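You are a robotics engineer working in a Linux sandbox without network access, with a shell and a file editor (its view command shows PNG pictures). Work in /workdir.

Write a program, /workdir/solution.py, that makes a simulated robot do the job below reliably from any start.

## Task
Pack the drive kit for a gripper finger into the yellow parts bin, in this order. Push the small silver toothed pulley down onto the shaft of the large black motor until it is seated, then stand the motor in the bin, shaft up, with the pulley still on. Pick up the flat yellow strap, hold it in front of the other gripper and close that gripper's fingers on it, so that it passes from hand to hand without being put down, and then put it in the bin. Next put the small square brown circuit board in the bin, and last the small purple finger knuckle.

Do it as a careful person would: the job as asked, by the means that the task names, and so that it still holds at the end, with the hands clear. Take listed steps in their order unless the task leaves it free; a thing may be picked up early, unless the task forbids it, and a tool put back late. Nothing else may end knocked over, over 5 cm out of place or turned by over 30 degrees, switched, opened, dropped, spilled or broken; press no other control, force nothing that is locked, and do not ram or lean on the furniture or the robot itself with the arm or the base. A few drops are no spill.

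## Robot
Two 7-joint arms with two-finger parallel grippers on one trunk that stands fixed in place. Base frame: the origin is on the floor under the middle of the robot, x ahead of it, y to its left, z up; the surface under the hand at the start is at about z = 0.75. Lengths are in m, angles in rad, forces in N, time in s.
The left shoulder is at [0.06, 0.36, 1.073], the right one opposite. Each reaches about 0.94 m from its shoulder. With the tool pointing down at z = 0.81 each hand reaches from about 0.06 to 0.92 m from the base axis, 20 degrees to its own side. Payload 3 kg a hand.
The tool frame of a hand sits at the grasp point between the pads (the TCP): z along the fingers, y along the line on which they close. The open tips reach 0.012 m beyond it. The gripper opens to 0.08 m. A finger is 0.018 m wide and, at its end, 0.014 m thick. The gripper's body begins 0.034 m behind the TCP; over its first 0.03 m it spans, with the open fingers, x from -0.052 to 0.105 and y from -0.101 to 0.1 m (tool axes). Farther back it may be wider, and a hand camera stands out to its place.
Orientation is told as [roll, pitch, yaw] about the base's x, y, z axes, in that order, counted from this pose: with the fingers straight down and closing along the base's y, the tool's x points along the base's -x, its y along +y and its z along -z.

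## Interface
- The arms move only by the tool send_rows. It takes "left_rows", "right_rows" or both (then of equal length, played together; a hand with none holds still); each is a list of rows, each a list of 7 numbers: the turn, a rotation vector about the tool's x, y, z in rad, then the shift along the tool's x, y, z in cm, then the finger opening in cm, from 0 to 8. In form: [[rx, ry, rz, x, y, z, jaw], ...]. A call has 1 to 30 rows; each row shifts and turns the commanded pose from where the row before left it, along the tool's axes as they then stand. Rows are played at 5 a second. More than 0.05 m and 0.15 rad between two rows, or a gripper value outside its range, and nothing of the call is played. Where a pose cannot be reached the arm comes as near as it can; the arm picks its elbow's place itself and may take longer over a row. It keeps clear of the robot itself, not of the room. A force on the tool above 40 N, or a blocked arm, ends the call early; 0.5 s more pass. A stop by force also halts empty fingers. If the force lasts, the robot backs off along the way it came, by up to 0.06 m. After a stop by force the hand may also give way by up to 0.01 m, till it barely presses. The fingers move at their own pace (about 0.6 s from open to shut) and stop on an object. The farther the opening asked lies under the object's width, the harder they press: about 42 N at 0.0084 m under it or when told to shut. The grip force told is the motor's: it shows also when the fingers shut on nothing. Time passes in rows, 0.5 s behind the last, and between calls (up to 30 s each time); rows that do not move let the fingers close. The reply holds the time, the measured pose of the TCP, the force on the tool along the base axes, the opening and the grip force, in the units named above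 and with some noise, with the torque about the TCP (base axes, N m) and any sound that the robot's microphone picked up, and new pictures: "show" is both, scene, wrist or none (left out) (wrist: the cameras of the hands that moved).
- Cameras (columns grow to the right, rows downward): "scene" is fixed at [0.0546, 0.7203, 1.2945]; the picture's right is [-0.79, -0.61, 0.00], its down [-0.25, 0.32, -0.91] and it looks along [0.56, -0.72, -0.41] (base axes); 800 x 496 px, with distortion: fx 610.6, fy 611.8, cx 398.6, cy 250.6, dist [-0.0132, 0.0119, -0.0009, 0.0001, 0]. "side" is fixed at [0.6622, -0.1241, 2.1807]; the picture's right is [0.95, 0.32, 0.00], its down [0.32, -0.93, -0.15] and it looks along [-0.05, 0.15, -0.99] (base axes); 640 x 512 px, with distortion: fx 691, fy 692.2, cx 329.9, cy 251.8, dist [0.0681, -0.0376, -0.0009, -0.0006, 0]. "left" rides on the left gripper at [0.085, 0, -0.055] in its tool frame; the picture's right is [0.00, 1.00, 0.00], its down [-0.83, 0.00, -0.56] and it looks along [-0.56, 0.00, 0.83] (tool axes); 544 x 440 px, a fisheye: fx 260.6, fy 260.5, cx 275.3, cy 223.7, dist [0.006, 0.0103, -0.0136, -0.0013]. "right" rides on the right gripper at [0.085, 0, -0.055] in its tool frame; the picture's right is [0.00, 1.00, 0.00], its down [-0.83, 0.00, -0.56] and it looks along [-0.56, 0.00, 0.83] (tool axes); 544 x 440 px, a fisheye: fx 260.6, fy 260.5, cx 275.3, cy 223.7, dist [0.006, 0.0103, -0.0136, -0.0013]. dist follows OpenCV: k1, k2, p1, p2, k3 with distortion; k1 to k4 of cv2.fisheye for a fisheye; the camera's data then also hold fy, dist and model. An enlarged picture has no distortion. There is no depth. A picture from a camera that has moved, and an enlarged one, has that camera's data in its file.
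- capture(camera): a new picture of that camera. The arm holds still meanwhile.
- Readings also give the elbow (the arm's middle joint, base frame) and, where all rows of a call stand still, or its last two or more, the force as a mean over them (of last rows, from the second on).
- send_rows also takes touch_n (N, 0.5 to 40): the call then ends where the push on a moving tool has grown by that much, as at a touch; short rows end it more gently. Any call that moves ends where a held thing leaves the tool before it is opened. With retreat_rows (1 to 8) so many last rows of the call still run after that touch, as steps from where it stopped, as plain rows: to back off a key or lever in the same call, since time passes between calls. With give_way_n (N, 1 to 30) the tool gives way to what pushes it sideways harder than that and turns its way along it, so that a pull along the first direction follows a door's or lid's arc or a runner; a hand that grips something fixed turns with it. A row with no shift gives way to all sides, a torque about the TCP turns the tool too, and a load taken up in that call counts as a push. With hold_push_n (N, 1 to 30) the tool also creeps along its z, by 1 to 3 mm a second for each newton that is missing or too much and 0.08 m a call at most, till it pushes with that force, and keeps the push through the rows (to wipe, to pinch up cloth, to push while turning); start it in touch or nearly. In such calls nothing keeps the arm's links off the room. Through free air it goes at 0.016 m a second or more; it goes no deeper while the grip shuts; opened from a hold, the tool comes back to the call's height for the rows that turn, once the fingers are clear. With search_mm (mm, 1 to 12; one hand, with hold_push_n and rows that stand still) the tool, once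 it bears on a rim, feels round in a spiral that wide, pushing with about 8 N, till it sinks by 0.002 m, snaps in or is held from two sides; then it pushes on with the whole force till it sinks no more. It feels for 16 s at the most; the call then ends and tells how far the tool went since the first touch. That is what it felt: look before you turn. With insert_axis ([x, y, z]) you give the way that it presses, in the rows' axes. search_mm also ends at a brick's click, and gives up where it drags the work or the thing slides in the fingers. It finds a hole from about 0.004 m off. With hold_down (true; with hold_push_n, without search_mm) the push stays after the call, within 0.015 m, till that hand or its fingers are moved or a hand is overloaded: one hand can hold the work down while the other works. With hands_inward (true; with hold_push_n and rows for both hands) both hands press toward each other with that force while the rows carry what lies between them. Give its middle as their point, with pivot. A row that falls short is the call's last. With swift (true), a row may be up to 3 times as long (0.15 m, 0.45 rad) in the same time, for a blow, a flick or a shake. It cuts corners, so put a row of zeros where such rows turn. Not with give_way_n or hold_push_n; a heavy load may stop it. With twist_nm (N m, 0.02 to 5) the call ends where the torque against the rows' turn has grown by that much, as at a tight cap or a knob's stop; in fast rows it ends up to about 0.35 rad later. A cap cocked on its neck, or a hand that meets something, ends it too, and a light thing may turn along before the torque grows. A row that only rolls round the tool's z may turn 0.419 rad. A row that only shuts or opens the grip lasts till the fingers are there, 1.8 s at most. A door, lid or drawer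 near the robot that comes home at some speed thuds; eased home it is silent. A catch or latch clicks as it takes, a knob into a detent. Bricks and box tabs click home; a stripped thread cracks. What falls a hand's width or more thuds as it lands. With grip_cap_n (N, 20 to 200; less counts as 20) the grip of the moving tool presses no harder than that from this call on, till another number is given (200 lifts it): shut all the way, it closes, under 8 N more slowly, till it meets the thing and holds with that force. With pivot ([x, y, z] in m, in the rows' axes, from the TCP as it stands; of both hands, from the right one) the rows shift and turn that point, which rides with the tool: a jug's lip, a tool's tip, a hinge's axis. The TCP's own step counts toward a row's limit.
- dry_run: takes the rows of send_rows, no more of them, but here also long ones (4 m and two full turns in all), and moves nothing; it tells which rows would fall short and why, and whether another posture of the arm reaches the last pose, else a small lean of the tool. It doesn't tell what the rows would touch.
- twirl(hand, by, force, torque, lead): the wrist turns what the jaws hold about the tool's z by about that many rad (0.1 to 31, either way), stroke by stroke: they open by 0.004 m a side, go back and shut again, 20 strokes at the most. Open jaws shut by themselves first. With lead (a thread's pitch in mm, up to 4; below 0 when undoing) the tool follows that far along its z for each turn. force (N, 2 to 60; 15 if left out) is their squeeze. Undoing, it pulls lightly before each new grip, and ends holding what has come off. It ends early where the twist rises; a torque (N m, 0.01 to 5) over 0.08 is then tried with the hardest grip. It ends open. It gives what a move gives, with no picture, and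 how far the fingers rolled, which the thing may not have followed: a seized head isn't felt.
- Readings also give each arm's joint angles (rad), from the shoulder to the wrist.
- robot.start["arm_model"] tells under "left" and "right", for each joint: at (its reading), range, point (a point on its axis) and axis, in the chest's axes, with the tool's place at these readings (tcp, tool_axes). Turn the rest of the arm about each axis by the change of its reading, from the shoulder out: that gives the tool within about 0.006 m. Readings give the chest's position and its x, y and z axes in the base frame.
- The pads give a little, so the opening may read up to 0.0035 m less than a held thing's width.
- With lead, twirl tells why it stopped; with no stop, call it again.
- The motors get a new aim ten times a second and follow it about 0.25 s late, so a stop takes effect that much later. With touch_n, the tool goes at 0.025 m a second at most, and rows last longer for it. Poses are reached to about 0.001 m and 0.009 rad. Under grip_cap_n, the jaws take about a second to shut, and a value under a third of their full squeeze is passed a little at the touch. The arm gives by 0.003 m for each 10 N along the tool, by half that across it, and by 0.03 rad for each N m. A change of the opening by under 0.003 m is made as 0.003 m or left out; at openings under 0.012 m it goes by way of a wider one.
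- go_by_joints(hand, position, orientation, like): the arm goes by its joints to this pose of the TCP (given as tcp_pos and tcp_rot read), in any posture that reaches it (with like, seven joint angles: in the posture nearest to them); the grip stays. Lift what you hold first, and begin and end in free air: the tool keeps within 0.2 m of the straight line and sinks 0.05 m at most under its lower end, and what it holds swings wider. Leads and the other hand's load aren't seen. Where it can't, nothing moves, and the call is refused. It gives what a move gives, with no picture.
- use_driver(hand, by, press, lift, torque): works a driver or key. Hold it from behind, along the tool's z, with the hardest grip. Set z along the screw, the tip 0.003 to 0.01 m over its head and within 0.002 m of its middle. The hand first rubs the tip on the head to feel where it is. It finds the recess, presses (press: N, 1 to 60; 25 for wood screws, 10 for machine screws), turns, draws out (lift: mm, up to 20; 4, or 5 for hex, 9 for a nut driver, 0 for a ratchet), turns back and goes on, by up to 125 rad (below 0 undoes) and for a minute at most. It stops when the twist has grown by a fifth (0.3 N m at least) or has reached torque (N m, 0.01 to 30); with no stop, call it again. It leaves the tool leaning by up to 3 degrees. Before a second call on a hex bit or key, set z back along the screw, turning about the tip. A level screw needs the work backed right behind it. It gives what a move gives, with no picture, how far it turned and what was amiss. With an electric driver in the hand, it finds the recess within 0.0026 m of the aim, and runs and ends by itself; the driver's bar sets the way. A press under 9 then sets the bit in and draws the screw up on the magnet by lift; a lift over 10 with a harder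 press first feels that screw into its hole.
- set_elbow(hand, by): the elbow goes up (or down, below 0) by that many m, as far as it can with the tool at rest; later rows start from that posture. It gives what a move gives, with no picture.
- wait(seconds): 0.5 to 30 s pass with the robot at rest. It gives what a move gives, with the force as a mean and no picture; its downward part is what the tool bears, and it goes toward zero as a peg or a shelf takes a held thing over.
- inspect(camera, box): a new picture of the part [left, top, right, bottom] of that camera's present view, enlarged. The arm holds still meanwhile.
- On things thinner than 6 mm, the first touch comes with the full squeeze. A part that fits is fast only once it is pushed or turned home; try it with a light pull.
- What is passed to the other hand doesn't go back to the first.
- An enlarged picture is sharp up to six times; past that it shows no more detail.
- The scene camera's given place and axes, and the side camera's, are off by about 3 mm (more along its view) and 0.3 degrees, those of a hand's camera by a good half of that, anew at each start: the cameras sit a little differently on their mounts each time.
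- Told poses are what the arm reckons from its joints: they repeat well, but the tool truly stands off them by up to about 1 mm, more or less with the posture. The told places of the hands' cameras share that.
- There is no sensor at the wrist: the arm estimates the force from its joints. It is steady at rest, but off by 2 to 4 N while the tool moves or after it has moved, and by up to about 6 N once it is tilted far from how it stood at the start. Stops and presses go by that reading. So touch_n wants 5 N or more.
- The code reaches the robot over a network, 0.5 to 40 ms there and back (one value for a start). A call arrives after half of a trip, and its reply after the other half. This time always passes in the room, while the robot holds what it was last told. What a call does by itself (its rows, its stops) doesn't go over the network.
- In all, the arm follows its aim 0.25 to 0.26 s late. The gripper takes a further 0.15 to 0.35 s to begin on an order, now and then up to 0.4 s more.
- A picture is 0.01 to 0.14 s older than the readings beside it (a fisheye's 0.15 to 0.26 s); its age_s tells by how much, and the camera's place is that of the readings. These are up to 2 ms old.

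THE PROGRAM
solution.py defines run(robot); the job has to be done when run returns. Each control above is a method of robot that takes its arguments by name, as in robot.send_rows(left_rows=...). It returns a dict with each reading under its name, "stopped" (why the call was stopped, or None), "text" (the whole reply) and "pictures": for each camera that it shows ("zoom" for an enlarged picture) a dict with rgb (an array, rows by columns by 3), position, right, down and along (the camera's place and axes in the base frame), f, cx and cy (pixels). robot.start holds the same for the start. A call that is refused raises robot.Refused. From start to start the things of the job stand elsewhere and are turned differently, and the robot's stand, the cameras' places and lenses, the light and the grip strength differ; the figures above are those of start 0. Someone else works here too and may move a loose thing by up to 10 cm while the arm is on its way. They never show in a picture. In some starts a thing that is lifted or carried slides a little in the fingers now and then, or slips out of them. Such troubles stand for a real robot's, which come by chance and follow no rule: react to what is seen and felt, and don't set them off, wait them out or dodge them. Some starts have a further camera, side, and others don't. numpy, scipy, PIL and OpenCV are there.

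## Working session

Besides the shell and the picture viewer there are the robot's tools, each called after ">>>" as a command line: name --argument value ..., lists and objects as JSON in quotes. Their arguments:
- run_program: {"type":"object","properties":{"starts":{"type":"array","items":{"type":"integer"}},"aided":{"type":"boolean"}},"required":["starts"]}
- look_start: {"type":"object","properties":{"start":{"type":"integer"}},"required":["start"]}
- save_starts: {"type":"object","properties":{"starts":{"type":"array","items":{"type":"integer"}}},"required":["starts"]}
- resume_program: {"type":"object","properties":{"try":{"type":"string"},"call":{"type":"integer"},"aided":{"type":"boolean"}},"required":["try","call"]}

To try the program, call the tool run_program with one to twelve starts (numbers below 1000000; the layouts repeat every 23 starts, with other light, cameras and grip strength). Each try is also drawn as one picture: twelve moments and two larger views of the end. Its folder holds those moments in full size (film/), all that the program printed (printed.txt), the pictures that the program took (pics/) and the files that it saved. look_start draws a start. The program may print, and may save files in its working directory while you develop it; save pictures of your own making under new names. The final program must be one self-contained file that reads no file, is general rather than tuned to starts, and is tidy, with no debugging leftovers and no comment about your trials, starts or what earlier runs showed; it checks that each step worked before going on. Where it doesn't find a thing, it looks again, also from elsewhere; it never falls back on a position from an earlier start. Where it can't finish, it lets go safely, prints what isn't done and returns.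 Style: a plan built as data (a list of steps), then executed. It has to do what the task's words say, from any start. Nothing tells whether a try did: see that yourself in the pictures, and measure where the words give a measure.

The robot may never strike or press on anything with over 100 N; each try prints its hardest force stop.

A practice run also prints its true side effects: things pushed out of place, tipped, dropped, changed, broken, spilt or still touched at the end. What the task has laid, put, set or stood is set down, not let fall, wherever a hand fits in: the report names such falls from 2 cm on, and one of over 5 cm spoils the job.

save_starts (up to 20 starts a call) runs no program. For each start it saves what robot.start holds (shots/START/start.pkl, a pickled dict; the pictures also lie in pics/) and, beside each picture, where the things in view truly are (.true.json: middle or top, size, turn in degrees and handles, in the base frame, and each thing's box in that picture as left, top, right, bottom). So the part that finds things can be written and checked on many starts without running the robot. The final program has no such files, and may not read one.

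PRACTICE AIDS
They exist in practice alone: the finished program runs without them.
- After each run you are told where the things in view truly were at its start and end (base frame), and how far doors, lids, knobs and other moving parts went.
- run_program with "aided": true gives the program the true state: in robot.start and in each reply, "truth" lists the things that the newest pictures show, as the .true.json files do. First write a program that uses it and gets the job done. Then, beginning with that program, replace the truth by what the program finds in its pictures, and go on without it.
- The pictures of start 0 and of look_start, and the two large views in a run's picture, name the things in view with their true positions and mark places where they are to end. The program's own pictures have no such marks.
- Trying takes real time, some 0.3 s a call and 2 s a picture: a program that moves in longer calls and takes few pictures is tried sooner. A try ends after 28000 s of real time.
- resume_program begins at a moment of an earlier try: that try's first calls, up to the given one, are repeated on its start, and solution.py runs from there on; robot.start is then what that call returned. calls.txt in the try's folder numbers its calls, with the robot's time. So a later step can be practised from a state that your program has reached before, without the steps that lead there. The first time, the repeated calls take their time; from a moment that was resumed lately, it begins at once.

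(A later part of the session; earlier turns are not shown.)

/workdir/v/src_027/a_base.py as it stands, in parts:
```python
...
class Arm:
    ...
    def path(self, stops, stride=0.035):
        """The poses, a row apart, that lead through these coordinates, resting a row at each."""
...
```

>>> run_program --starts '[210,211,212,213,214,215,216,217,218,219]' --aided false

```text
start 210: the program ran to its end; ended at 663 s after 342 calls; force stops 0; side effects: none; picture: runs/027_start210/film.png
truly, at the start (base frame, m): large stepper motor shaft middle [0.703, -0.312, 0.809], turned to 0.0 degrees (shut 0.0, open 360.0); large stepper motor middle [0.702, -0.308, 0.775], turned 105.0 degrees; spares bin top [0.735, 0.159, 0.754], turned -9.0 degrees; yellow motor strap middle [0.666, -0.214, 0.752], turned 143.0 degrees; parts bin middle [0.735, 0.159, 0.812], turned -9.0 degrees; brown prototype board middle [0.683, -0.037, 0.752], turned -1.0 degrees; small purple finger knuckle middle [0.562, -0.01, 0.756], turned 139.0 degrees; boom forearm middle [0.717, -0.458, 1.056], turned to 0.0 degrees (shut 0.0, open 25.0); boom signal wire middle [0.735, -0.383, 0.98]; boom upper link middle [0.712, -0.489, 0.987], turned to -0.0 degrees (shut 0.0, open 20.0); boom servo wire middle [0.747, -0.388, 0.966]; boom video cable middle [0.781, -0.394, 0.98]; press lever middle [0.816, 0.48, 1.031], turned to -0.0 degrees (shut 0.0, open 125.0); camera head lead middle [0.826, -0.362, 1.01]; camera head middle [0.843, -0.314, 1.034], turned to 0.0 degrees (shut 0.0, open 40.0); black cable clip middle [0.572, -0.054, 0.755], turned 63.0 degrees
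truly, at the end (base frame, m): large stepper motor shaft middle [0.712, 0.15, 0.813], turned to 0.0 degrees (shut 0.0, open 360.0); large stepper motor middle [0.707, 0.15, 0.779], turned 171.0 degrees; spares bin top [0.735, 0.159, 0.754], turned -9.0 degrees; yellow motor strap middle [0.742, 0.097, 0.756], turned 173.0 degrees; parts bin middle [0.735, 0.159, 0.812], turned -9.0 degrees; brown prototype board middle [0.759, 0.083, 0.759], turned -98.0 degrees; small purple finger knuckle middle [0.763, 0.118, 0.761], turned 1.0 degrees; bottle cap middle [0.51, -0.75, 0.966], turned 90.0 degrees; boom forearm middle [0.717, -0.458, 1.056], turned to 0.0 degrees (shut 0.0, open 25.0); boom upper link middle [0.712, -0.489, 0.987], turned to -0.0 degrees (shut 0.0, open 20.0); boom signal wire middle [0.735, -0.383, 0.98]; water bottle middle [0.51, -0.75, 0.854], turned 90.0 degrees; boom servo wire middle [0.747, -0.388, 0.966]
truly, parts that move: large stepper motor shaft turns from 0 (shut) to 360 (open) degrees: 0 at the start, 0 to 0 on the way, 0 at the end; boom forearm turns from 0 (shut) to 25 (open) degrees: 0 at the start, 0 to 0 on the way, 0 at the end; boom upper link turns from 0 (shut) to 20 (open) degrees: -0 at the start, -0 to -0 on the way, -0 at the end; press lever turns from 0 (shut) to 125 (open) degrees: -0 at the start, -0 to -0 on the way, -0 at the end; camera head turns from 0 (shut) to 40 (open) degrees: 0 at the start, 0 to 0 on the way, 0 at the end; lens focus ring turns from 0 (shut) to 120 (open) degrees: 0 at the start, 0 to 0 on the way, 0 at the end; boom turntable turns from 0 (shut) to 20 (open) degrees: -0 at the start, -0 to -0 on the way, -0 at the end; press ram slides from 0 (shut) to 34 (open) mm: 0 at the start, 0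 to 0 on the way, 0 at the end
done: survey the bench
done: slide the pulley onto the motor's shaft
done: press the pulley home
done: stand the motor in the bin
done: pass the strap from hand to hand
done: put the strap in the bin
put the circuit board in the bin: the fingers missed the board
done: put the circuit board in the bin
done: put the knuckle in the bin

start 211: the program ran to its end; ended at 441 s after 231 calls; force stops 0; side effects: none; picture: runs/027_start211/film.png
truly, at the start (base frame, m): large stepper motor shaft middle [0.556, -0.133, 0.809], turned to -0.0 degrees (shut 0.0, open 360.0); large stepper motor middle [0.553, -0.136, 0.775], turned -130.0 degrees; spares bin top [0.645, 0.244, 0.754], turned 31.0 degrees; yellow motor strap middle [0.596, -0.025, 0.752], turned 8.0 degrees; parts bin middle [0.645, 0.244, 0.812], turned 31.0 degrees; brown prototype board middle [0.71, -0.117, 0.752], turned -122.0 degrees; small purple finger knuckle middle [0.442, 0.053, 0.756], turned -135.0 degrees; boom forearm middle [0.667, -0.408, 1.056], turned to 0.0 degrees (shut 0.0, open 25.0); boom signal wire middle [0.685, -0.333, 0.98]; boom upper link middle [0.662, -0.439, 0.987], turned to -0.0 degrees (shut 0.0, open 20.0); boom servo wire middle [0.697, -0.338, 0.966]; boom video cable middle [0.731, -0.344, 0.98]; camera head lead middle [0.776, -0.312, 1.01]; camera head middle [0.793, -0.264, 1.034], turned to 0.0 degrees (shut 0.0, open 40.0); lens focus ring middle [0.822, -0.227, 1.041], turned to 0.0 degrees (shut 0.0, open 120.0); boom turntable middle [0.707, -0.349, 0.852], turned to -0.0 degrees (shut 0.0, open 20.0)
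truly, at the end (base frame, m): large stepper motor shaft middle [0.632, 0.224, 0.813], turned to -0.1 degrees (shut 0.0, open 360.0); large stepper motor middle [0.63, 0.228, 0.779], turned 121.0 degrees; spares bin top [0.645, 0.244, 0.754], turned 31.0 degrees; yellow motor strap middle [0.691, 0.194, 0.756], turned -148.0 degrees; parts bin middle [0.645, 0.244, 0.812], turned 31.0 degrees; brown prototype board middle [0.705, 0.211, 0.76], turned 123.0 degrees; small purple finger knuckle middle [0.715, 0.211, 0.768], turned -144.0 degrees; bottle cap middle [0.46, -0.7, 0.966], turned 90.0 degrees; boom forearm middle [0.667, -0.408, 1.056], turned to 0.0 degrees (shut 0.0, open 25.0); boom upper link middle [0.662, -0.439, 0.987], turned to -0.0 degrees (shut 0.0, open 20.0); water bottle middle [0.46, -0.7, 0.854], turned 90.0 degrees; boom signal wire middle [0.685, -0.333, 0.98]; boom servo wire middle [0.697, -0.338, 0.966]; boom video cable middle [0.731, -0.344, 0.98]; press lever middle [0.766, 0.53, 1.031], turned to -0.0 degrees (shut 0.0, open 125.0)
truly, parts that move: large stepper motor shaft turns from 0 (shut) to 360 (open) degrees: -0 at the start, -0.1 to -0 on the way, -0.1 at the end; boom forearm turns from 0 (shut) to 25 (open) degrees: 0 at the start, 0 to 0 on the way, 0 at the end; boom upper link turns from 0 (shut) to 20 (open) degrees: -0 at the start, -0 to -0 on the way, -0 at the end; camera head turns from 0 (shut) to 40 (open) degrees: 0 at the start, 0 to 0 on the way, 0 at the end; lens focus ring turns from 0 (shut) to 120 (open) degrees: 0 at the start, 0 to 0 on the way, 0 at the end; boom turntable turns from 0 (shut) to 20 (open) degrees: -0 at the start, -0 to -0 on the way, -0 at the end; press lever turns from 0 (shut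) to 125 (open) degrees: -0 at the start, -0 to -0 on the way, -0 at the end; press ram slides from 0 (shut) to 34 (open) mm: 0 at the start, 0 to 0 on the way, 0 at the end
done: survey the bench
done: slide the pulley onto the motor's shaft
done: press the pulley home
done: stand the motor in the bin
done: pass the strap from hand to hand
done: put the strap in the bin
done: put the circuit board in the bin
done: put the knuckle in the bin

start 212: the program ran to its end; ended at 578 s after 301 calls; force stops 0; side effects: none; picture: runs/027_start212/film.png
truly, at the start (base frame, m): large stepper motor shaft middle [0.754, -0.034, 0.809], turned to -0.0 degrees (shut 0.0, open 360.0); large stepper motor middle [0.75, -0.036, 0.775], turned -149.0 degrees; spares bin top [0.732, 0.162, 0.754], turned -5.0 degrees; yellow motor strap middle [0.642, -0.237, 0.752], turned -159.0 degrees; parts bin middle [0.732, 0.162, 0.812], turned -5.0 degrees; brown prototype board middle [0.562, 0.125, 0.752], turned -171.0 degrees; small purple finger knuckle middle [0.492, 0.444, 0.756], turned -179.0 degrees; boom forearm middle [0.717, -0.358, 1.056], turned to 0.0 degrees (shut 0.0, open 25.0); boom signal wire middle [0.735, -0.283, 0.98]; press lever middle [0.816, 0.58, 1.031], turned to -0.0 degrees (shut 0.0, open 125.0); boom servo wire middle [0.747, -0.288, 0.966]; boom upper link middle [0.712, -0.389, 0.987], turned to -0.0 degrees (shut 0.0, open 20.0); boom video cable middle [0.781, -0.294, 0.98]; camera head middle [0.843, -0.213, 1.034], turned to 0.0 degrees (shut 0.0, open 40.0); camera head lead middle [0.826, -0.262, 1.01]; lens focus ring middle [0.872, -0.177, 1.041], turned to 0.0 degrees (shut 0.0, open 120.0)
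truly, at the end (base frame, m): large stepper motor shaft middle [0.701, 0.152, 0.813], turned to 0.1 degrees (shut 0.0, open 360.0); large stepper motor middle [0.706, 0.152, 0.779], turned -5.0 degrees; spares bin top [0.732, 0.162, 0.754], turned -5.0 degrees; yellow motor strap middle [0.74, 0.096, 0.756], turned 176.0 degrees; parts bin middle [0.732, 0.162, 0.812], turned -5.0 degrees; brown prototype board middle [0.763, 0.111, 0.759], turned 92.0 degrees; small purple finger knuckle middle [0.76, 0.104, 0.768], turned -10.0 degrees; bottle cap middle [0.51, -0.65, 0.966], turned 90.0 degrees; water bottle middle [0.51, -0.65, 0.854], turned 90.0 degrees; boom forearm middle [0.717, -0.358, 1.056], turned to 0.0 degrees (shut 0.0, open 25.0); boom upper link middle [0.712, -0.389, 0.987], turned to -0.0 degrees (shut 0.0, open 20.0)
truly, parts that move: large stepper motor shaft turns from 0 (shut) to 360 (open) degrees: -0 at the start, -0 to 0.2 on the way, 0.1 at the end; boom forearm turns from 0 (shut) to 25 (open) degrees: 0 at the start, 0 to 0 on the way, 0 at the end; press lever turns from 0 (shut) to 125 (open) degrees: -0 at the start, -0 to -0 on the way, -0 at the end; boom upper link turns from 0 (shut) to 20 (open) degrees: -0 at the start, -0 to -0 on the way, -0 at the end; camera head turns from 0 (shut) to 40 (open) degrees: 0 at the start, 0 to 0 on the way, 0 at the end; lens focus ring turns from 0 (shut) to 120 (open) degrees: 0 at the start, 0 to 0 on the way, 0 at the end; boom turntable turns from 0 (shut) to 20 (open) degrees: -0 at the start, -0 to -0 on the way, -0 at the end; parts scale tare button slides from 0 (shut) to 2 (open) mm: -0 at the start, -0 to -0 on the way, -0 at the end
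done: survey the bench
slide the pulley onto the motor's shaft: the fingers missed the pulley
done: slide the pulley onto the motor's shaft
done: press the pulley home
done: stand the motor in the bin
done: pass the strap from hand to hand
done: put the strap in the bin
done: put the circuit board in the bin
done: put the knuckle in the bin

start 213: the program ran to its end; ended at 481 s after 249 calls; force stops 0; side effects: yellow motor strap was let fall 2 cm into its place; picture: runs/027_start213/film.png
truly, at the start (base frame, m): large stepper motor shaft middle [0.569, -0.262, 0.809], turned to 0.0 degrees (shut 0.0, open 360.0); large stepper motor middle [0.568, -0.266, 0.775], turned -107.0 degrees; spares bin top [0.728, 0.113, 0.754], turned -38.0 degrees; yellow motor strap middle [0.649, -0.25, 0.752], turned -102.0 degrees; parts bin middle [0.728, 0.113, 0.812], turned -38.0 degrees; brown prototype board middle [0.73, -0.083, 0.752], turned -68.0 degrees; small purple finger knuckle middle [0.679, 0.362, 0.756], turned 89.0 degrees; boom forearm middle [0.717, -0.408, 1.056], turned to 0.0 degrees (shut 0.0, open 25.0); boom signal wire middle [0.735, -0.333, 0.98]; boom servo wire middle [0.747, -0.338, 0.966]; boom upper link middle [0.712, -0.439, 0.987], turned to -0.0 degrees (shut 0.0, open 20.0); boom video cable middle [0.781, -0.344, 0.98]; camera head lead middle [0.826, -0.312, 1.01]; camera head middle [0.843, -0.263, 1.034], turned to 0.0 degrees (shut 0.0, open 40.0); lens focus ring middle [0.872, -0.227, 1.041], turned to 0.0 degrees (shut 0.0, open 120.0); boom turntable middle [0.757, -0.349, 0.852], turned to -0.0 degrees (shut 0.0, open 20.0)
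truly, at the end (base frame, m): large stepper motor shaft middle [0.699, 0.123, 0.813], turned to -0.1 degrees (shut 0.0, open 360.0); large stepper motor middle [0.702, 0.127, 0.779], turned 52.0 degrees; spares bin top [0.728, 0.113, 0.754], turned -38.0 degrees; yellow motor strap middle [0.699, 0.063, 0.756], turned -36.0 degrees; parts bin middle [0.728, 0.113, 0.812], turned -38.0 degrees; brown prototype board middle [0.717, 0.055, 0.758], turned -38.0 degrees; small purple finger knuckle middle [0.717, 0.048, 0.766], turned 142.0 degrees; bottle cap middle [0.51, -0.7, 0.966], turned 90.0 degrees; boom forearm middle [0.717, -0.408, 1.056], turned to 0.0 degrees (shut 0.0, open 25.0); boom upper link middle [0.712, -0.439, 0.987], turned to -0.0 degrees (shut 0.0, open 20.0); water bottle middle [0.51, -0.7, 0.854], turned 90.0 degrees; boom signal wire middle [0.735, -0.333, 0.98]
truly, parts that move: large stepper motor shaft turns from 0 (shut) to 360 (open) degrees: 0 at the start, -0.1 to 0 on the way, -0.1 at the end; boom forearm turns from 0 (shut) to 25 (open) degrees: 0 at the start, 0 to 0 on the way, 0 at the end; boom upper link turns from 0 (shut) to 20 (open) degrees: -0 at the start, -0 to -0 on the way, -0 at the end; camera head turns from 0 (shut) to 40 (open) degrees: 0 at the start, 0 to 0 on the way, 0 at the end; lens focus ring turns from 0 (shut) to 120 (open) degrees: 0 at the start, 0 to 0 on the way, 0 at the end; boom turntable turns from 0 (shut) to 20 (open) degrees: -0 at the start, -0 to -0 on the way, -0 at the end; press lever turns from 0 (shut) to 125 (open) degrees: -0 at the start, -0 to -0 on the way, -0 at the end; press ram slides from 0 (shut) to 34 (open) mm: 0 at the start, 0 to 0 on the way, 0 at the end
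done: survey the bench
done: slide the pulley onto the motor's shaft
done: press the pulley home
done: stand the motor in the bin
done: pass the strap from hand to hand
done: put the strap in the bin
done: put the circuit board in the bin
done: put the knuckle in the bin

start 214: the program ran to its end; ended at 428 s after 249 calls; force stops 0; side effects: none; picture: runs/027_start214/film.png
truly, at the start (base frame, m): large stepper motor shaft middle [0.599, -0.124, 0.809], turned to -0.0 degrees (shut 0.0, open 360.0); large stepper motor middle [0.598, -0.12, 0.775], turned 106.0 degrees; spares bin top [0.649, 0.22, 0.754], turned -84.0 degrees; yellow motor strap middle [0.48, -0.141, 0.752], turned 145.0 degrees; parts bin middle [0.649, 0.22, 0.812], turned -84.0 degrees; brown prototype board middle [0.615, 0.011, 0.752], turned -131.0 degrees; small purple finger knuckle middle [0.576, 0.379, 0.756], turned 80.0 degrees; boom forearm middle [0.667, -0.358, 1.056], turned to 0.0 degrees (shut 0.0, open 25.0); boom signal wire middle [0.685, -0.283, 0.98]; boom servo wire middle [0.697, -0.288, 0.966]; boom upper link middle [0.662, -0.389, 0.987], turned to -0.0 degrees (shut 0.0, open 20.0); boom video cable middle [0.731, -0.294, 0.98]; camera head middle [0.793, -0.214, 1.034], turned to 0.0 degrees (shut 0.0, open 40.0); camera head lead middle [0.776, -0.262, 1.01]; lens focus ring middle [0.822, -0.177, 1.041], turned to 0.0 degrees (shut 0.0, open 120.0); boom turntable middle [0.707, -0.299, 0.852], turned to -0.0 degrees (shut 0.0, open 20.0)
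truly, at the end (base frame, m): large stepper motor shaft middle [0.635, 0.241, 0.813], turned to 0.5 degrees (shut 0.0, open 360.0); large stepper motor middle [0.639, 0.241, 0.779], turned 6.0 degrees; spares bin top [0.649, 0.22, 0.754], turned -84.0 degrees; yellow motor strap middle [0.592, 0.199, 0.756], turned 98.0 degrees; parts bin middle [0.649, 0.22, 0.812], turned -84.0 degrees; brown prototype board middle [0.596, 0.172, 0.76], turned 3.0 degrees; small purple finger knuckle middle [0.594, 0.182, 0.768], turned -71.0 degrees; bottle cap middle [0.46, -0.65, 0.966], turned 90.0 degrees; boom forearm middle [0.667, -0.358, 1.056], turned to 0.0 degrees (shut 0.0, open 25.0); boom upper link middle [0.662, -0.389, 0.987], turned to -0.0 degrees (shut 0.0, open 20.0); water bottle middle [0.46, -0.65, 0.854], turned 90.0 degrees; boom signal wire middle [0.685, -0.283, 0.98]; boom servo wire middle [0.697, -0.288, 0.966]; boom video cable middle [0.731, -0.294, 0.98]
truly, parts that move: large stepper motor shaft turns from 0 (shut) to 360 (open) degrees: -0 at the start, -0 to 0.5 on the way, 0.5 at the end; boom forearm turns from 0 (shut) to 25 (open) degrees: 0 at the start, 0 to 0 on the way, 0 at the end; boom upper link turns from 0 (shut) to 20 (open) degrees: -0 at the start, -0 to -0 on the way, -0 at the end; camera head turns from 0 (shut) to 40 (open) degrees: 0 at the start, 0 to 0 on the way, 0 at the end; lens focus ring turns from 0 (shut) to 120 (open) degrees: 0 at the start, 0 to 0 on the way, 0 at the end; boom turntable turns from 0 (shut) to 20 (open) degrees: -0 at the start, -0 to 0.1 on the way, 0.1 at the end; press lever turns from 0 (shut) to 125 (open) degrees: -0 at the start, -0 to -0 on the way, -0 at the end; press ram slides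 from 0 (shut) to 34 (open) mm: 0 at the start, 0 to 0 on the way, 0 at the end
done: survey the bench
done: slide the pulley onto the motor's shaft
done: press the pulley home
done: stand the motor in the bin
done: pass the strap from hand to hand
done: put the strap in the bin
done: put the circuit board in the bin
done: put the knuckle in the bin

start 215: the program ran to its end; ended at 388 s after 209 calls; force stops 0; side effects: none; picture: runs/027_start215/film.png
truly, at the start (base frame, m): large stepper motor shaft middle [0.696, -0.221, 0.809], turned to -0.0 degrees (shut 0.0, open 360.0); large stepper motor middle [0.692, -0.22, 0.775], turned 176.0 degrees; spares bin top [0.706, 0.153, 0.754], turned -14.0 degrees; yellow motor strap middle [0.644, -0.159, 0.752], turned 179.0 degrees; parts bin middle [0.706, 0.153, 0.812], turned -14.0 degrees; brown prototype board middle [0.571, -0.351, 0.752], turned 163.0 degrees; small purple finger knuckle middle [0.451, 0.24, 0.756], turned -29.0 degrees; boom forearm middle [0.717, -0.408, 1.056], turned to 0.0 degrees (shut 0.0, open 25.0); boom signal wire middle [0.735, -0.333, 0.98]; boom servo wire middle [0.747, -0.338, 0.966]; boom upper link middle [0.712, -0.439, 0.987], turned to -0.0 degrees (shut 0.0, open 20.0); boom video cable middle [0.781, -0.344, 0.98]; camera head lead middle [0.826, -0.312, 1.01]; camera head middle [0.843, -0.263, 1.034], turned to 0.0 degrees (shut 0.0, open 40.0); lens focus ring middle [0.872, -0.227, 1.041], turned to 0.0 degrees (shut 0.0, open 120.0); boom turntable middle [0.757, -0.349, 0.852], turned to -0.0 degrees (shut 0.0, open 20.0)
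truly, at the end (base frame, m): large stepper motor shaft middle [0.716, 0.135, 0.813], turned to -0.1 degrees (shut 0.0, open 360.0); large stepper motor middle [0.715, 0.131, 0.779], turned -105.0 degrees; spares bin top [0.706, 0.153, 0.754], turned -14.0 degrees; yellow motor strap middle [0.675, 0.097, 0.756], turned 160.0 degrees; parts bin middle [0.706, 0.153, 0.812], turned -14.0 degrees; brown prototype board middle [0.652, 0.109, 0.758], turned -15.0 degrees; small purple finger knuckle middle [0.653, 0.101, 0.766], turned 164.0 degrees; bottle cap middle [0.51, -0.7, 0.966], turned 90.0 degrees; boom forearm middle [0.717, -0.408, 1.056], turned to 0.0 degrees (shut 0.0, open 25.0); boom upper link middle [0.712, -0.439, 0.987], turned to -0.0 degrees (shut 0.0, open 20.0); water bottle middle [0.51, -0.7, 0.854], turned 90.0 degrees; boom signal wire middle [0.735, -0.333, 0.98]
truly, parts that move: large stepper motor shaft turns from 0 (shut) to 360 (open) degrees: -0 at the start, -0.1 to -0 on the way, -0.1 at the end; boom forearm turns from 0 (shut) to 25 (open) degrees: 0 at the start, 0 to 0 on the way, 0 at the end; boom upper link turns from 0 (shut) to 20 (open) degrees: -0 at the start, -0 to -0 on the way, -0 at the end; camera head turns from 0 (shut) to 40 (open) degrees: 0 at the start, 0 to 0 on the way, 0 at the end; lens focus ring turns from 0 (shut) to 120 (open) degrees: 0 at the start, 0 to 0 on the way, 0 at the end; boom turntable turns from 0 (shut) to 20 (open) degrees: -0 at the start, -0 to -0 on the way, -0 at the end; press lever turns from 0 (shut) to 125 (open) degrees: -0 at the start, -0 to -0 on the way, -0 at the end; press ram slides from 0 (shut) to 34 (open) mm: 0 at the start, 0 to 0 on the way, 0 at the end
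done: survey the bench
done: slide the pulley onto the motor's shaft
done: press the pulley home
done: stand the motor in the bin
done: pass the strap from hand to hand
done: put the strap in the bin
done: put the circuit board in the bin
done: put the knuckle in the bin

start 216: the program ran to its end; ended at 463 s after 234 calls; force stops 1, the hardest at 40 N; side effects: none; picture: runs/027_start216/film.png
truly, at the start (base frame, m): large stepper motor shaft middle [0.526, -0.172, 0.809], turned to 0.0 degrees (shut 0.0, open 360.0); large stepper motor middle [0.531, -0.171, 0.775], turned 9.0 degrees; spares bin top [0.772, 0.112, 0.754], turned -99.0 degrees; yellow motor strap middle [0.673, -0.245, 0.752], turned -3.0 degrees; parts bin middle [0.772, 0.112, 0.812], turned -99.0 degrees; brown prototype board middle [0.807, -0.097, 0.752], turned -116.0 degrees; small purple finger knuckle middle [0.457, 0.126, 0.756], turned 100.0 degrees; boom forearm middle [0.717, -0.458, 1.056], turned to 0.0 degrees (shut 0.0, open 25.0); boom signal wire middle [0.735, -0.383, 0.98]; boom upper link middle [0.712, -0.489, 0.987], turned to -0.0 degrees (shut 0.0, open 20.0); boom servo wire middle [0.747, -0.388, 0.966]; boom video cable middle [0.781, -0.394, 0.98]; press lever middle [0.816, 0.48, 1.031], turned to -0.0 degrees (shut 0.0, open 125.0); camera head lead middle [0.826, -0.362, 1.01]; camera head middle [0.843, -0.313, 1.034], turned to 0.0 degrees (shut 0.0, open 40.0); lens focus ring middle [0.872, -0.277, 1.041], turned to 0.0 degrees (shut 0.0, open 120.0)
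truly, at the end (base frame, m): large stepper motor shaft middle [0.766, 0.134, 0.813], turned to -0.0 degrees (shut 0.0, open 360.0); large stepper motor middle [0.765, 0.129, 0.779], turned -99.0 degrees; spares bin top [0.772, 0.112, 0.754], turned -99.0 degrees; yellow motor strap middle [0.71, 0.109, 0.756], turned -97.0 degrees; parts bin middle [0.772, 0.112, 0.812], turned -99.0 degrees; brown prototype board middle [0.692, 0.088, 0.759], turned 168.0 degrees; small purple finger knuckle middle [0.732, 0.085, 0.761], turned -100.0 degrees; bottle cap middle [0.51, -0.75, 0.966], turned 90.0 degrees; boom forearm middle [0.717, -0.458, 1.056], turned to 0.0 degrees (shut 0.0, open 25.0); boom upper link middle [0.712, -0.489, 0.987], turned to -0.0 degrees (shut 0.0, open 20.0); boom signal wire middle [0.735, -0.383, 0.98]; water bottle middle [0.51, -0.75, 0.854], turned 90.0 degrees; boom servo wire middle [0.747, -0.388, 0.966]
truly, parts that move: large stepper motor shaft turns from 0 (shut) to 360 (open) degrees: 0 at the start, 0 to 0 on the way, -0 at the end; boom forearm turns from 0 (shut) to 25 (open) degrees: 0 at the start, 0 to 0 on the way, 0 at the end; boom upper link turns from 0 (shut) to 20 (open) degrees: -0 at the start, -0 to -0 on the way, -0 at the end; press lever turns from 0 (shut) to 125 (open) degrees: -0 at the start, -0 to -0 on the way, -0 at the end; camera head turns from 0 (shut) to 40 (open) degrees: 0 at the start, 0 to 0 on the way, 0 at the end; lens focus ring turns from 0 (shut) to 120 (open) degrees: 0 at the start, 0 to 0 on the way, 0 at the end; boom turntable turns from 0 (shut) to 20 (open) degrees: -0 at the start, -0 to -0 on the way, -0 at the end; press ram slides from 0 (shut) to 34 (open) mm: 0 at the start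, 0 to 0 on the way, 0 at the end
done: survey the bench
done: slide the pulley onto the motor's shaft
done: press the pulley home
done: stand the motor in the bin
done: pass the strap from hand to hand
done: put the strap in the bin
done: put the circuit board in the bin
done: put the knuckle in the bin

start 217: the program ran to its end; ended at 449 s after 235 calls; force stops 0; side effects: none; picture: runs/027_start217/film.png
truly, at the start (base frame, m): large stepper motor shaft middle [0.686, -0.244, 0.809], turned to 0.0 degrees (shut 0.0, open 360.0); large stepper motor middle [0.682, -0.243, 0.775], turned 166.0 degrees; spares bin top [0.717, 0.092, 0.754], turned 69.0 degrees; yellow motor strap middle [0.685, -0.096, 0.752], turned 93.0 degrees; parts bin middle [0.717, 0.092, 0.812], turned 69.0 degrees; brown prototype board middle [0.529, -0.145, 0.752], turned -163.0 degrees; small purple finger knuckle middle [0.52, 0.072, 0.756], turned 139.0 degrees; boom forearm middle [0.667, -0.458, 1.056], turned to 0.0 degrees (shut 0.0, open 25.0); boom signal wire middle [0.685, -0.383, 0.98]; boom servo wire middle [0.697, -0.388, 0.966]; boom video cable middle [0.731, -0.394, 0.98]; boom upper link middle [0.662, -0.489, 0.987], turned to -0.0 degrees (shut 0.0, open 20.0); camera head lead middle [0.776, -0.362, 1.01]; camera head middle [0.793, -0.313, 1.034], turned to 0.0 degrees (shut 0.0, open 40.0); lens focus ring middle [0.822, -0.277, 1.041], turned to 0.0 degrees (shut 0.0, open 120.0); boom turntable middle [0.707, -0.399, 0.852], turned to -0.0 degrees (shut 0.0, open 20.0)
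truly, at the end (base frame, m): large stepper motor shaft middle [0.722, 0.068, 0.813], turned to -0.2 degrees (shut 0.0, open 360.0); large stepper motor middle [0.724, 0.072, 0.779], turned 69.0 degrees; spares bin top [0.717, 0.092, 0.754], turned 69.0 degrees; yellow motor strap middle [0.788, 0.082, 0.756], turned -110.0 degrees; parts bin middle [0.717, 0.092, 0.812], turned 69.0 degrees; brown prototype board middle [0.781, 0.108, 0.759], turned 163.0 degrees; small purple finger knuckle middle [0.781, 0.109, 0.767], turned 64.0 degrees; boom forearm middle [0.667, -0.458, 1.056], turned to 0.0 degrees (shut 0.0, open 25.0); boom upper link middle [0.662, -0.489, 0.987], turned to -0.0 degrees (shut 0.0, open 20.0); bottle cap middle [0.46, -0.75, 0.966], turned 90.0 degrees; boom signal wire middle [0.685, -0.383, 0.98]; boom servo wire middle [0.697, -0.388, 0.966]; boom video cable middle [0.731, -0.394, 0.98]; water bottle middle [0.46, -0.75, 0.854], turned 90.0 degrees; press lever middle [0.766, 0.48, 1.031], turned to -0.0 degrees (shut 0.0, open 125.0)
truly, parts that move: large stepper motor shaft turns from 0 (shut) to 360 (open) degrees: 0 at the start, -0.2 to 0 on the way, -0.2 at the end; boom forearm turns from 0 (shut) to 25 (open) degrees: 0 at the start, 0 to 0 on the way, 0 at the end; boom upper link turns from 0 (shut) to 20 (open) degrees: -0 at the start, -0 to -0 on the way, -0 at the end; camera head turns from 0 (shut) to 40 (open) degrees: 0 at the start, 0 to 0 on the way, 0 at the end; lens focus ring turns from 0 (shut) to 120 (open) degrees: 0 at the start, 0 to 0 on the way, 0 at the end; boom turntable turns from 0 (shut) to 20 (open) degrees: -0 at the start, -0 to -0 on the way, -0 at the end; press lever turns from 0 (shut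) to 125 (open) degrees: -0 at the start, -0 to -0 on the way, -0 at the end; press ram slides from 0 (shut) to 34 (open) mm: 0 at the start, 0 to 0 on the way, 0 at the end
done: survey the bench
done: slide the pulley onto the motor's shaft
done: press the pulley home
done: stand the motor in the bin
done: pass the strap from hand to hand
done: put the strap in the bin
done: put the circuit board in the bin
done: put the knuckle in the bin

start 218: the program ran to its end; ended at 410 s after 210 calls; force stops 1, the hardest at 60 N; side effects: none; picture: runs/027_start218/film.png
truly, at the start (base frame, m): large stepper motor shaft middle [0.596, -0.206, 0.809], turned to -0.0 degrees (shut 0.0, open 360.0); large stepper motor middle [0.6, -0.206, 0.775], turned 3.0 degrees; spares bin top [0.676, 0.311, 0.754], turned 100.0 degrees; yellow motor strap middle [0.652, 0.113, 0.752], turned 106.0 degrees; parts bin middle [0.676, 0.311, 0.812], turned 100.0 degrees; brown prototype board middle [0.401, 0.117, 0.752], turned -132.0 degrees; small purple finger knuckle middle [0.594, 0.111, 0.756], turned -143.0 degrees; boom forearm middle [0.667, -0.358, 1.056], turned to 0.0 degrees (shut 0.0, open 25.0); boom signal wire middle [0.685, -0.283, 0.98]; boom servo wire middle [0.697, -0.288, 0.966]; boom video cable middle [0.731, -0.294, 0.98]; camera head middle [0.793, -0.214, 1.034], turned to 0.0 degrees (shut 0.0, open 40.0); camera head lead middle [0.776, -0.262, 1.01]; boom upper link middle [0.662, -0.389, 0.987], turned to -0.0 degrees (shut 0.0, open 20.0); lens focus ring middle [0.822, -0.177, 1.041], turned to 0.0 degrees (shut 0.0, open 120.0); boom turntable middle [0.707, -0.299, 0.852], turned to -0.0 degrees (shut 0.0, open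 20.0)
truly, at the end (base frame, m): large stepper motor shaft middle [0.682, 0.344, 0.813], turned to 0.8 degrees (shut 0.0, open 360.0); large stepper motor middle [0.682, 0.348, 0.779], turned 100.0 degrees; spares bin top [0.676, 0.311, 0.754], turned 100.0 degrees; yellow motor strap middle [0.741, 0.312, 0.756], turned -81.0 degrees; parts bin middle [0.676, 0.311, 0.812], turned 100.0 degrees; brown prototype board middle [0.73, 0.292, 0.759], turned 7.0 degrees; small purple finger knuckle middle [0.765, 0.283, 0.761], turned 99.0 degrees; bottle cap middle [0.46, -0.65, 0.966], turned 90.0 degrees; boom forearm middle [0.667, -0.358, 1.056], turned to 0.0 degrees (shut 0.0, open 25.0); boom upper link middle [0.662, -0.389, 0.987], turned to -0.0 degrees (shut 0.0, open 20.0); water bottle middle [0.46, -0.65, 0.854], turned 90.0 degrees; boom signal wire middle [0.685, -0.283, 0.98]; boom servo wire middle [0.697, -0.288, 0.966]; boom video cable middle [0.731, -0.294, 0.98]
truly, parts that move: large stepper motor shaft turns from 0 (shut) to 360 (open) degrees: -0 at the start, -0 to 0.8 on the way, 0.8 at the end; boom forearm turns from 0 (shut) to 25 (open) degrees: 0 at the start, 0 to 0 on the way, 0 at the end; camera head turns from 0 (shut) to 40 (open) degrees: 0 at the start, 0 to 0 on the way, 0 at the end; boom upper link turns from 0 (shut) to 20 (open) degrees: -0 at the start, -0 to -0 on the way, -0 at the end; lens focus ring turns from 0 (shut) to 120 (open) degrees: 0 at the start, 0 to 0 on the way, 0 at the end; boom turntable turns from 0 (shut) to 20 (open) degrees: -0 at the start, -0 to -0 on the way, -0 at the end; press lever turns from 0 (shut) to 125 (open) degrees: -0 at the start, -0 to -0 on the way, -0 at the end; press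 ram slides from 0 (shut) to 34 (open) mm: 0 at the start, 0 to 0 on the way, 0 at the end
done: survey the bench
done: slide the pulley onto the motor's shaft
done: press the pulley home
done: stand the motor in the bin
done: pass the strap from hand to hand
done: put the strap in the bin
done: put the circuit board in the bin
done: put the knuckle in the bin

start 219: the program ran to its end; ended at 363 s after 202 calls; force stops 0; side effects: none; picture: runs/027_start219/film.png
truly, at the start (base frame, m): large stepper motor shaft middle [0.51, -0.255, 0.809], turned to -0.0 degrees (shut 0.0, open 360.0); large stepper motor middle [0.511, -0.259, 0.775], turned -76.0 degrees; spares bin top [0.691, 0.19, 0.754], turned -150.0 degrees; yellow motor strap middle [0.578, -0.162, 0.752], turned 83.0 degrees; parts bin middle [0.691, 0.19, 0.812], turned -150.0 degrees; brown prototype board middle [0.449, 0.15, 0.752], turned 86.0 degrees; small purple finger knuckle middle [0.522, 0.291, 0.756], turned 154.0 degrees; press lever middle [0.816, 0.53, 1.031], turned to -0.0 degrees (shut 0.0, open 125.0); boom forearm middle [0.717, -0.408, 1.056], turned to 0.0 degrees (shut 0.0, open 25.0); boom signal wire middle [0.735, -0.333, 0.98]; boom servo wire middle [0.747, -0.338, 0.966]; boom upper link middle [0.712, -0.439, 0.987], turned to -0.0 degrees (shut 0.0, open 20.0); boom video cable middle [0.781, -0.344, 0.98]; camera head middle [0.843, -0.264, 1.034], turned to 0.0 degrees (shut 0.0, open 40.0); camera head lead middle [0.826, -0.312, 1.01]; press ram middle [0.89, 0.49, 0.903], slid to 0.0 (shut 0.0, open 0.034)
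truly, at the end (base frame, m): large stepper motor shaft middle [0.708, 0.213, 0.813], turned to 0.1 degrees (shut 0.0, open 360.0); large stepper motor middle [0.706, 0.217, 0.779], turned 120.0 degrees; spares bin top [0.691, 0.19, 0.754], turned -150.0 degrees; yellow motor strap middle [0.65, 0.242, 0.756], turned 30.0 degrees; parts bin middle [0.691, 0.19, 0.812], turned -150.0 degrees; brown prototype board middle [0.621, 0.228, 0.76], turned 114.0 degrees; small purple finger knuckle middle [0.637, 0.225, 0.768], turned -147.0 degrees; bottle cap middle [0.51, -0.7, 0.966], turned 90.0 degrees; boom forearm middle [0.717, -0.408, 1.056], turned to 0.0 degrees (shut 0.0, open 25.0); boom upper link middle [0.712, -0.439, 0.987], turned to -0.0 degrees (shut 0.0, open 20.0); water bottle middle [0.51, -0.7, 0.854], turned 90.0 degrees; boom signal wire middle [0.735, -0.333, 0.98]
truly, parts that move: large stepper motor shaft turns from 0 (shut) to 360 (open) degrees: -0 at the start, -0 to 0.1 on the way, 0.1 at the end; press lever turns from 0 (shut) to 125 (open) degrees: -0 at the start, -0 to -0 on the way, -0 at the end; boom forearm turns from 0 (shut) to 25 (open) degrees: 0 at the start, 0 to 0 on the way, 0 at the end; boom upper link turns from 0 (shut) to 20 (open) degrees: -0 at the start, -0 to -0 on the way, -0 at the end; camera head turns from 0 (shut) to 40 (open) degrees: 0 at the start, 0 to 0 on the way, 0 at the end; press ram slides from 0 (shut) to 34 (open) mm: 0 at the start, 0 to 0 on the way, 0 at the end; lens focus ring turns from 0 (shut) to 120 (open) degrees: 0 at the start, 0 to 0 on the way, 0 at the end; boom turntable turns from 0 (shut) to 20 (open) degrees: -0 at the start, -0 to -0 on the way, -0 at the end
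done: survey the bench
done: slide the pulley onto the motor's shaft
done: press the pulley home
done: stand the motor in the bin
done: pass the strap from hand to hand
done: put the strap in the bin
done: put the circuit board in the bin
done: put the knuckle in the bin
```

```bash
cd /workdir && cp solution.py v/good_027.py && ls runs/027_start218 runs/027_start218/film && ls runs/027_start218/pics | tail -5 && grep -n -i "stop\|snap" runs/027_start218/calls.txt | cut -c1-260 | head -30; sed -n 60,78p runs/027_start218/calls.txt | cut -c1-220
```

```text
runs/027_start218:
calls.txt
film
film.png
pics
printed.txt
solution.py

runs/027_start218/film:
00_0s.png
01_21s.png
02_38s.png
03_75s.png
04_92s.png
05_123s.png
06_144s.png
07_182s.png
08_221s.png
09_287s.png
10_344s.png
11_410s.png
232_zoom.png
237_left.json
237_left.png
247_left.json
247_left.png
60 85.6 s wait
61 85.7 s capture
62 85.7 s inspect
63 87.5 s send_rows
64 89.5 s send_rows
65 92.4 s send_rows
66 93.5 s send_rows
67 95.3 s send_rows
68 96.3 s wait
69 96.4 s capture
70 96.5 s inspect
71 102.4 s send_rows
72 107.7 s send_rows
73 108.8 s wait
74 108.8 s capture
75 108.9 s inspect
76 111.2 s send_rows
77 112.2 s send_rows
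78 116.5 s send_rows
```

View /workdir/runs/027_start218/film.png

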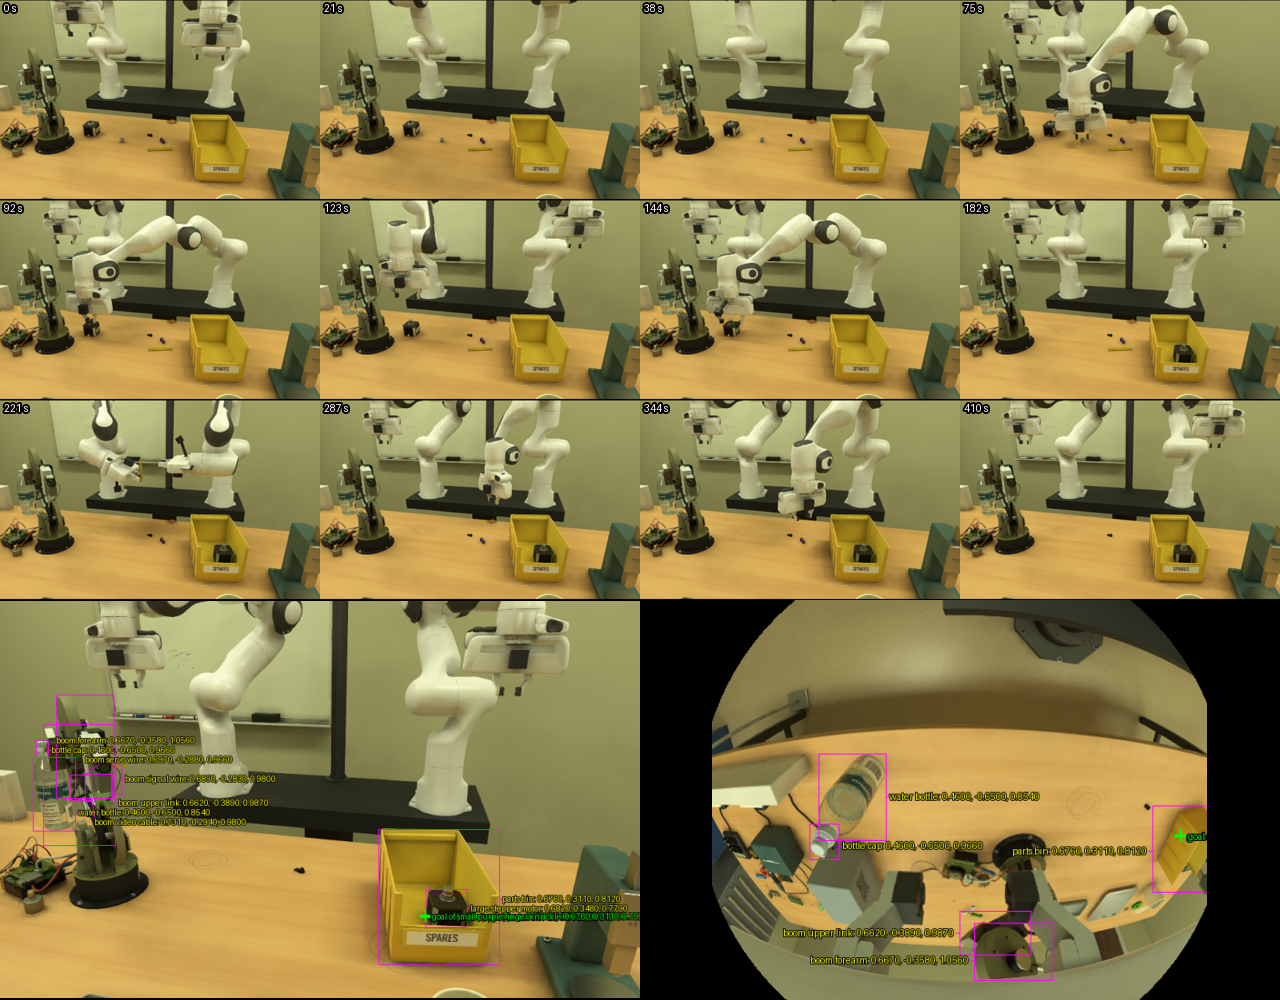

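```bash
cd /workdir && sed -n 78,100p runs/027_start218/calls.txt | tr '\n' ';'; echo; for s in 216 218; do ls runs/027_start$s/pics | tr '\n' ' '; echo; done; python - <<'EOF'
from PIL import Image, ImageDraw
import glob,os
tiles=[]
for s in range(210,220):
    fs=sorted(glob.glob(f'/workdir/runs/027_start{s}/pics/*.png'),key=lambda f:int(os.path.basename(f).split('_')[0]))
    im=Image.open(fs[-1]).convert('RGB').crop((112,0,432,300)); ImageDraw.Draw(im).text((3,3),f'{s} {os.path.basename(fs[-1])}',fill='white'); tiles.append(im)
W=Image.new('RGB',(320*5,600))
for i,t in enumerate(tiles): W.paste(t,(320*(i%5),300*(i//5)))
W.save('/workdir/v/ends027.png')
EOF
```

```text
78 116.5 s send_rows;79 118.5 s send_rows;80 119.7 s send_rows;81 121.4 s send_rows;82 122.7 s send_rows;83 129.4 s send_rows;84 135.8 s send_rows;85 136.8 s wait;86 136.8 s capture;87 136.9 s inspect;88 139.0 s send_rows;89 139.9 s send_rows;90 144.3 s send_rows;91 146.4 s send_rows;92 148.2 s send_rows;93 149.6 s send_rows;94 155.0 s send_rows;95 156.0 s wait;96 156.1 s capture;97 157.0 s send_rows;98 163.6 s send_rows;99 165.5 s send_rows;100 167.5 s send_rows;
000_left.json 000_left.png 000_right.json 000_right.png 000_scene.json 000_scene.png 000_side.json 000_side.png 004_left.json 004_left.png 007_right.json 007_right.png 010_left.json 010_left.png 013_right.json 013_right.png 016_left.json 016_left.png 018_right.json 018_right.png 022_left.json 022_left.png 024_right.json 024_right.png 028_left.json 028_left.png 030_right.json 030_right.png 034_left.json 034_left.png 036_right.json 036_right.png 039_left.json 039_left.png 042_right.json 042_right.png 045_left.json 045_left.png 048_right.json 048_right.png 055_right.json 055_right.png 056_zoom.json 056_zoom.png 066_right.json 066_right.png 067_zoom.json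 067_zoom.png 070_right.json 070_right.png 071_zoom.json 071_zoom.png 074_right.json 074_right.png 075_zoom.json 075_zoom.png 083_right.json 083_right.png 084_zoom.json 084_zoom.png 088_right.json 088_right.png 089_zoom.json 089_zoom.png 103_left.json 103_left.png 104_zoom.json 104_zoom.png 116_left.json 116_left.png 127_left.json 127_left.png 128_zoom.json 128_zoom.png 134_right.json 134_right.png 135_zoom.json 135_zoom.png 148_right.json 148_right.png 149_zoom.json 149_zoom.png 156_right.json 156_right.png 157_zoom.json 157_zoom.png 169_left.json 169_left.png 179_left.json 179_left.png 180_zoom.json 180_zoom.png 185_right.json 185_right.png 186_zoom.json 186_zoom.png 198_right.json 198_right.png 199_zoom.json 199_zoom.png 212_left.json 212_left.png 213_zoom.json 213_zoom.png 225_left.json 225_left.png 226_zoom.json 226_zoom.png 231_left.json 231_left.png 241_left.json 241_left.png 245_left.json 245_left.png 246_zoom.json 246_zoom.png 255_left.json 255_left.png 256_zoom.json 256_zoom.png 260_left.json 260_left.png 270_left.json 270_left.png 
000_left.json 000_left.png 000_right.json 000_right.png 000_scene.json 000_scene.png 000_side.json 000_side.png 005_left.json 005_left.png 007_right.json 007_right.png 011_left.json 011_left.png 013_right.json 013_right.png 016_left.json 016_left.png 019_right.json 019_right.png 023_left.json 023_left.png 025_right.json 025_right.png 029_left.json 029_left.png 031_right.json 031_right.png 035_left.json 035_left.png 037_right.json 037_right.png 040_left.json 040_left.png 043_right.json 043_right.png 046_left.json 046_left.png 049_right.json 049_right.png 054_left.json 054_left.png 055_zoom.json 055_zoom.png 066_left.json 066_left.png 067_zoom.json 067_zoom.png 070_left.json 070_left.png 071_zoom.json 071_zoom.png 074_left.json 074_left.png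 075_zoom.json 075_zoom.png 083_left.json 083_left.png 084_zoom.json 084_zoom.png 090_right.json 090_right.png 091_zoom.json 091_zoom.png 106_left.json 106_left.png 107_zoom.json 107_zoom.png 118_left.json 118_left.png 128_left.json 128_left.png 129_zoom.json 129_zoom.png 135_right.json 135_right.png 136_zoom.json 136_zoom.png 149_right.json 149_right.png 150_zoom.json 150_zoom.png 156_right.json 156_right.png 157_zoom.json 157_zoom.png 169_left.json 169_left.png 179_left.json 179_left.png 180_zoom.json 180_zoom.png 184_left.json 184_left.png 185_zoom.json 185_zoom.png 197_left.json 197_left.png 198_zoom.json 198_zoom.png 202_left.json 202_left.png 212_left.json 212_left.png 216_left.json 216_left.png 217_zoom.json 217_zoom.png 221_left.json 221_left.png 222_zoom.json 222_zoom.png 231_left.json 231_left.png 232_zoom.json 232_zoom.png 237_left.json 237_left.png 247_left.json 247_left.png 
```

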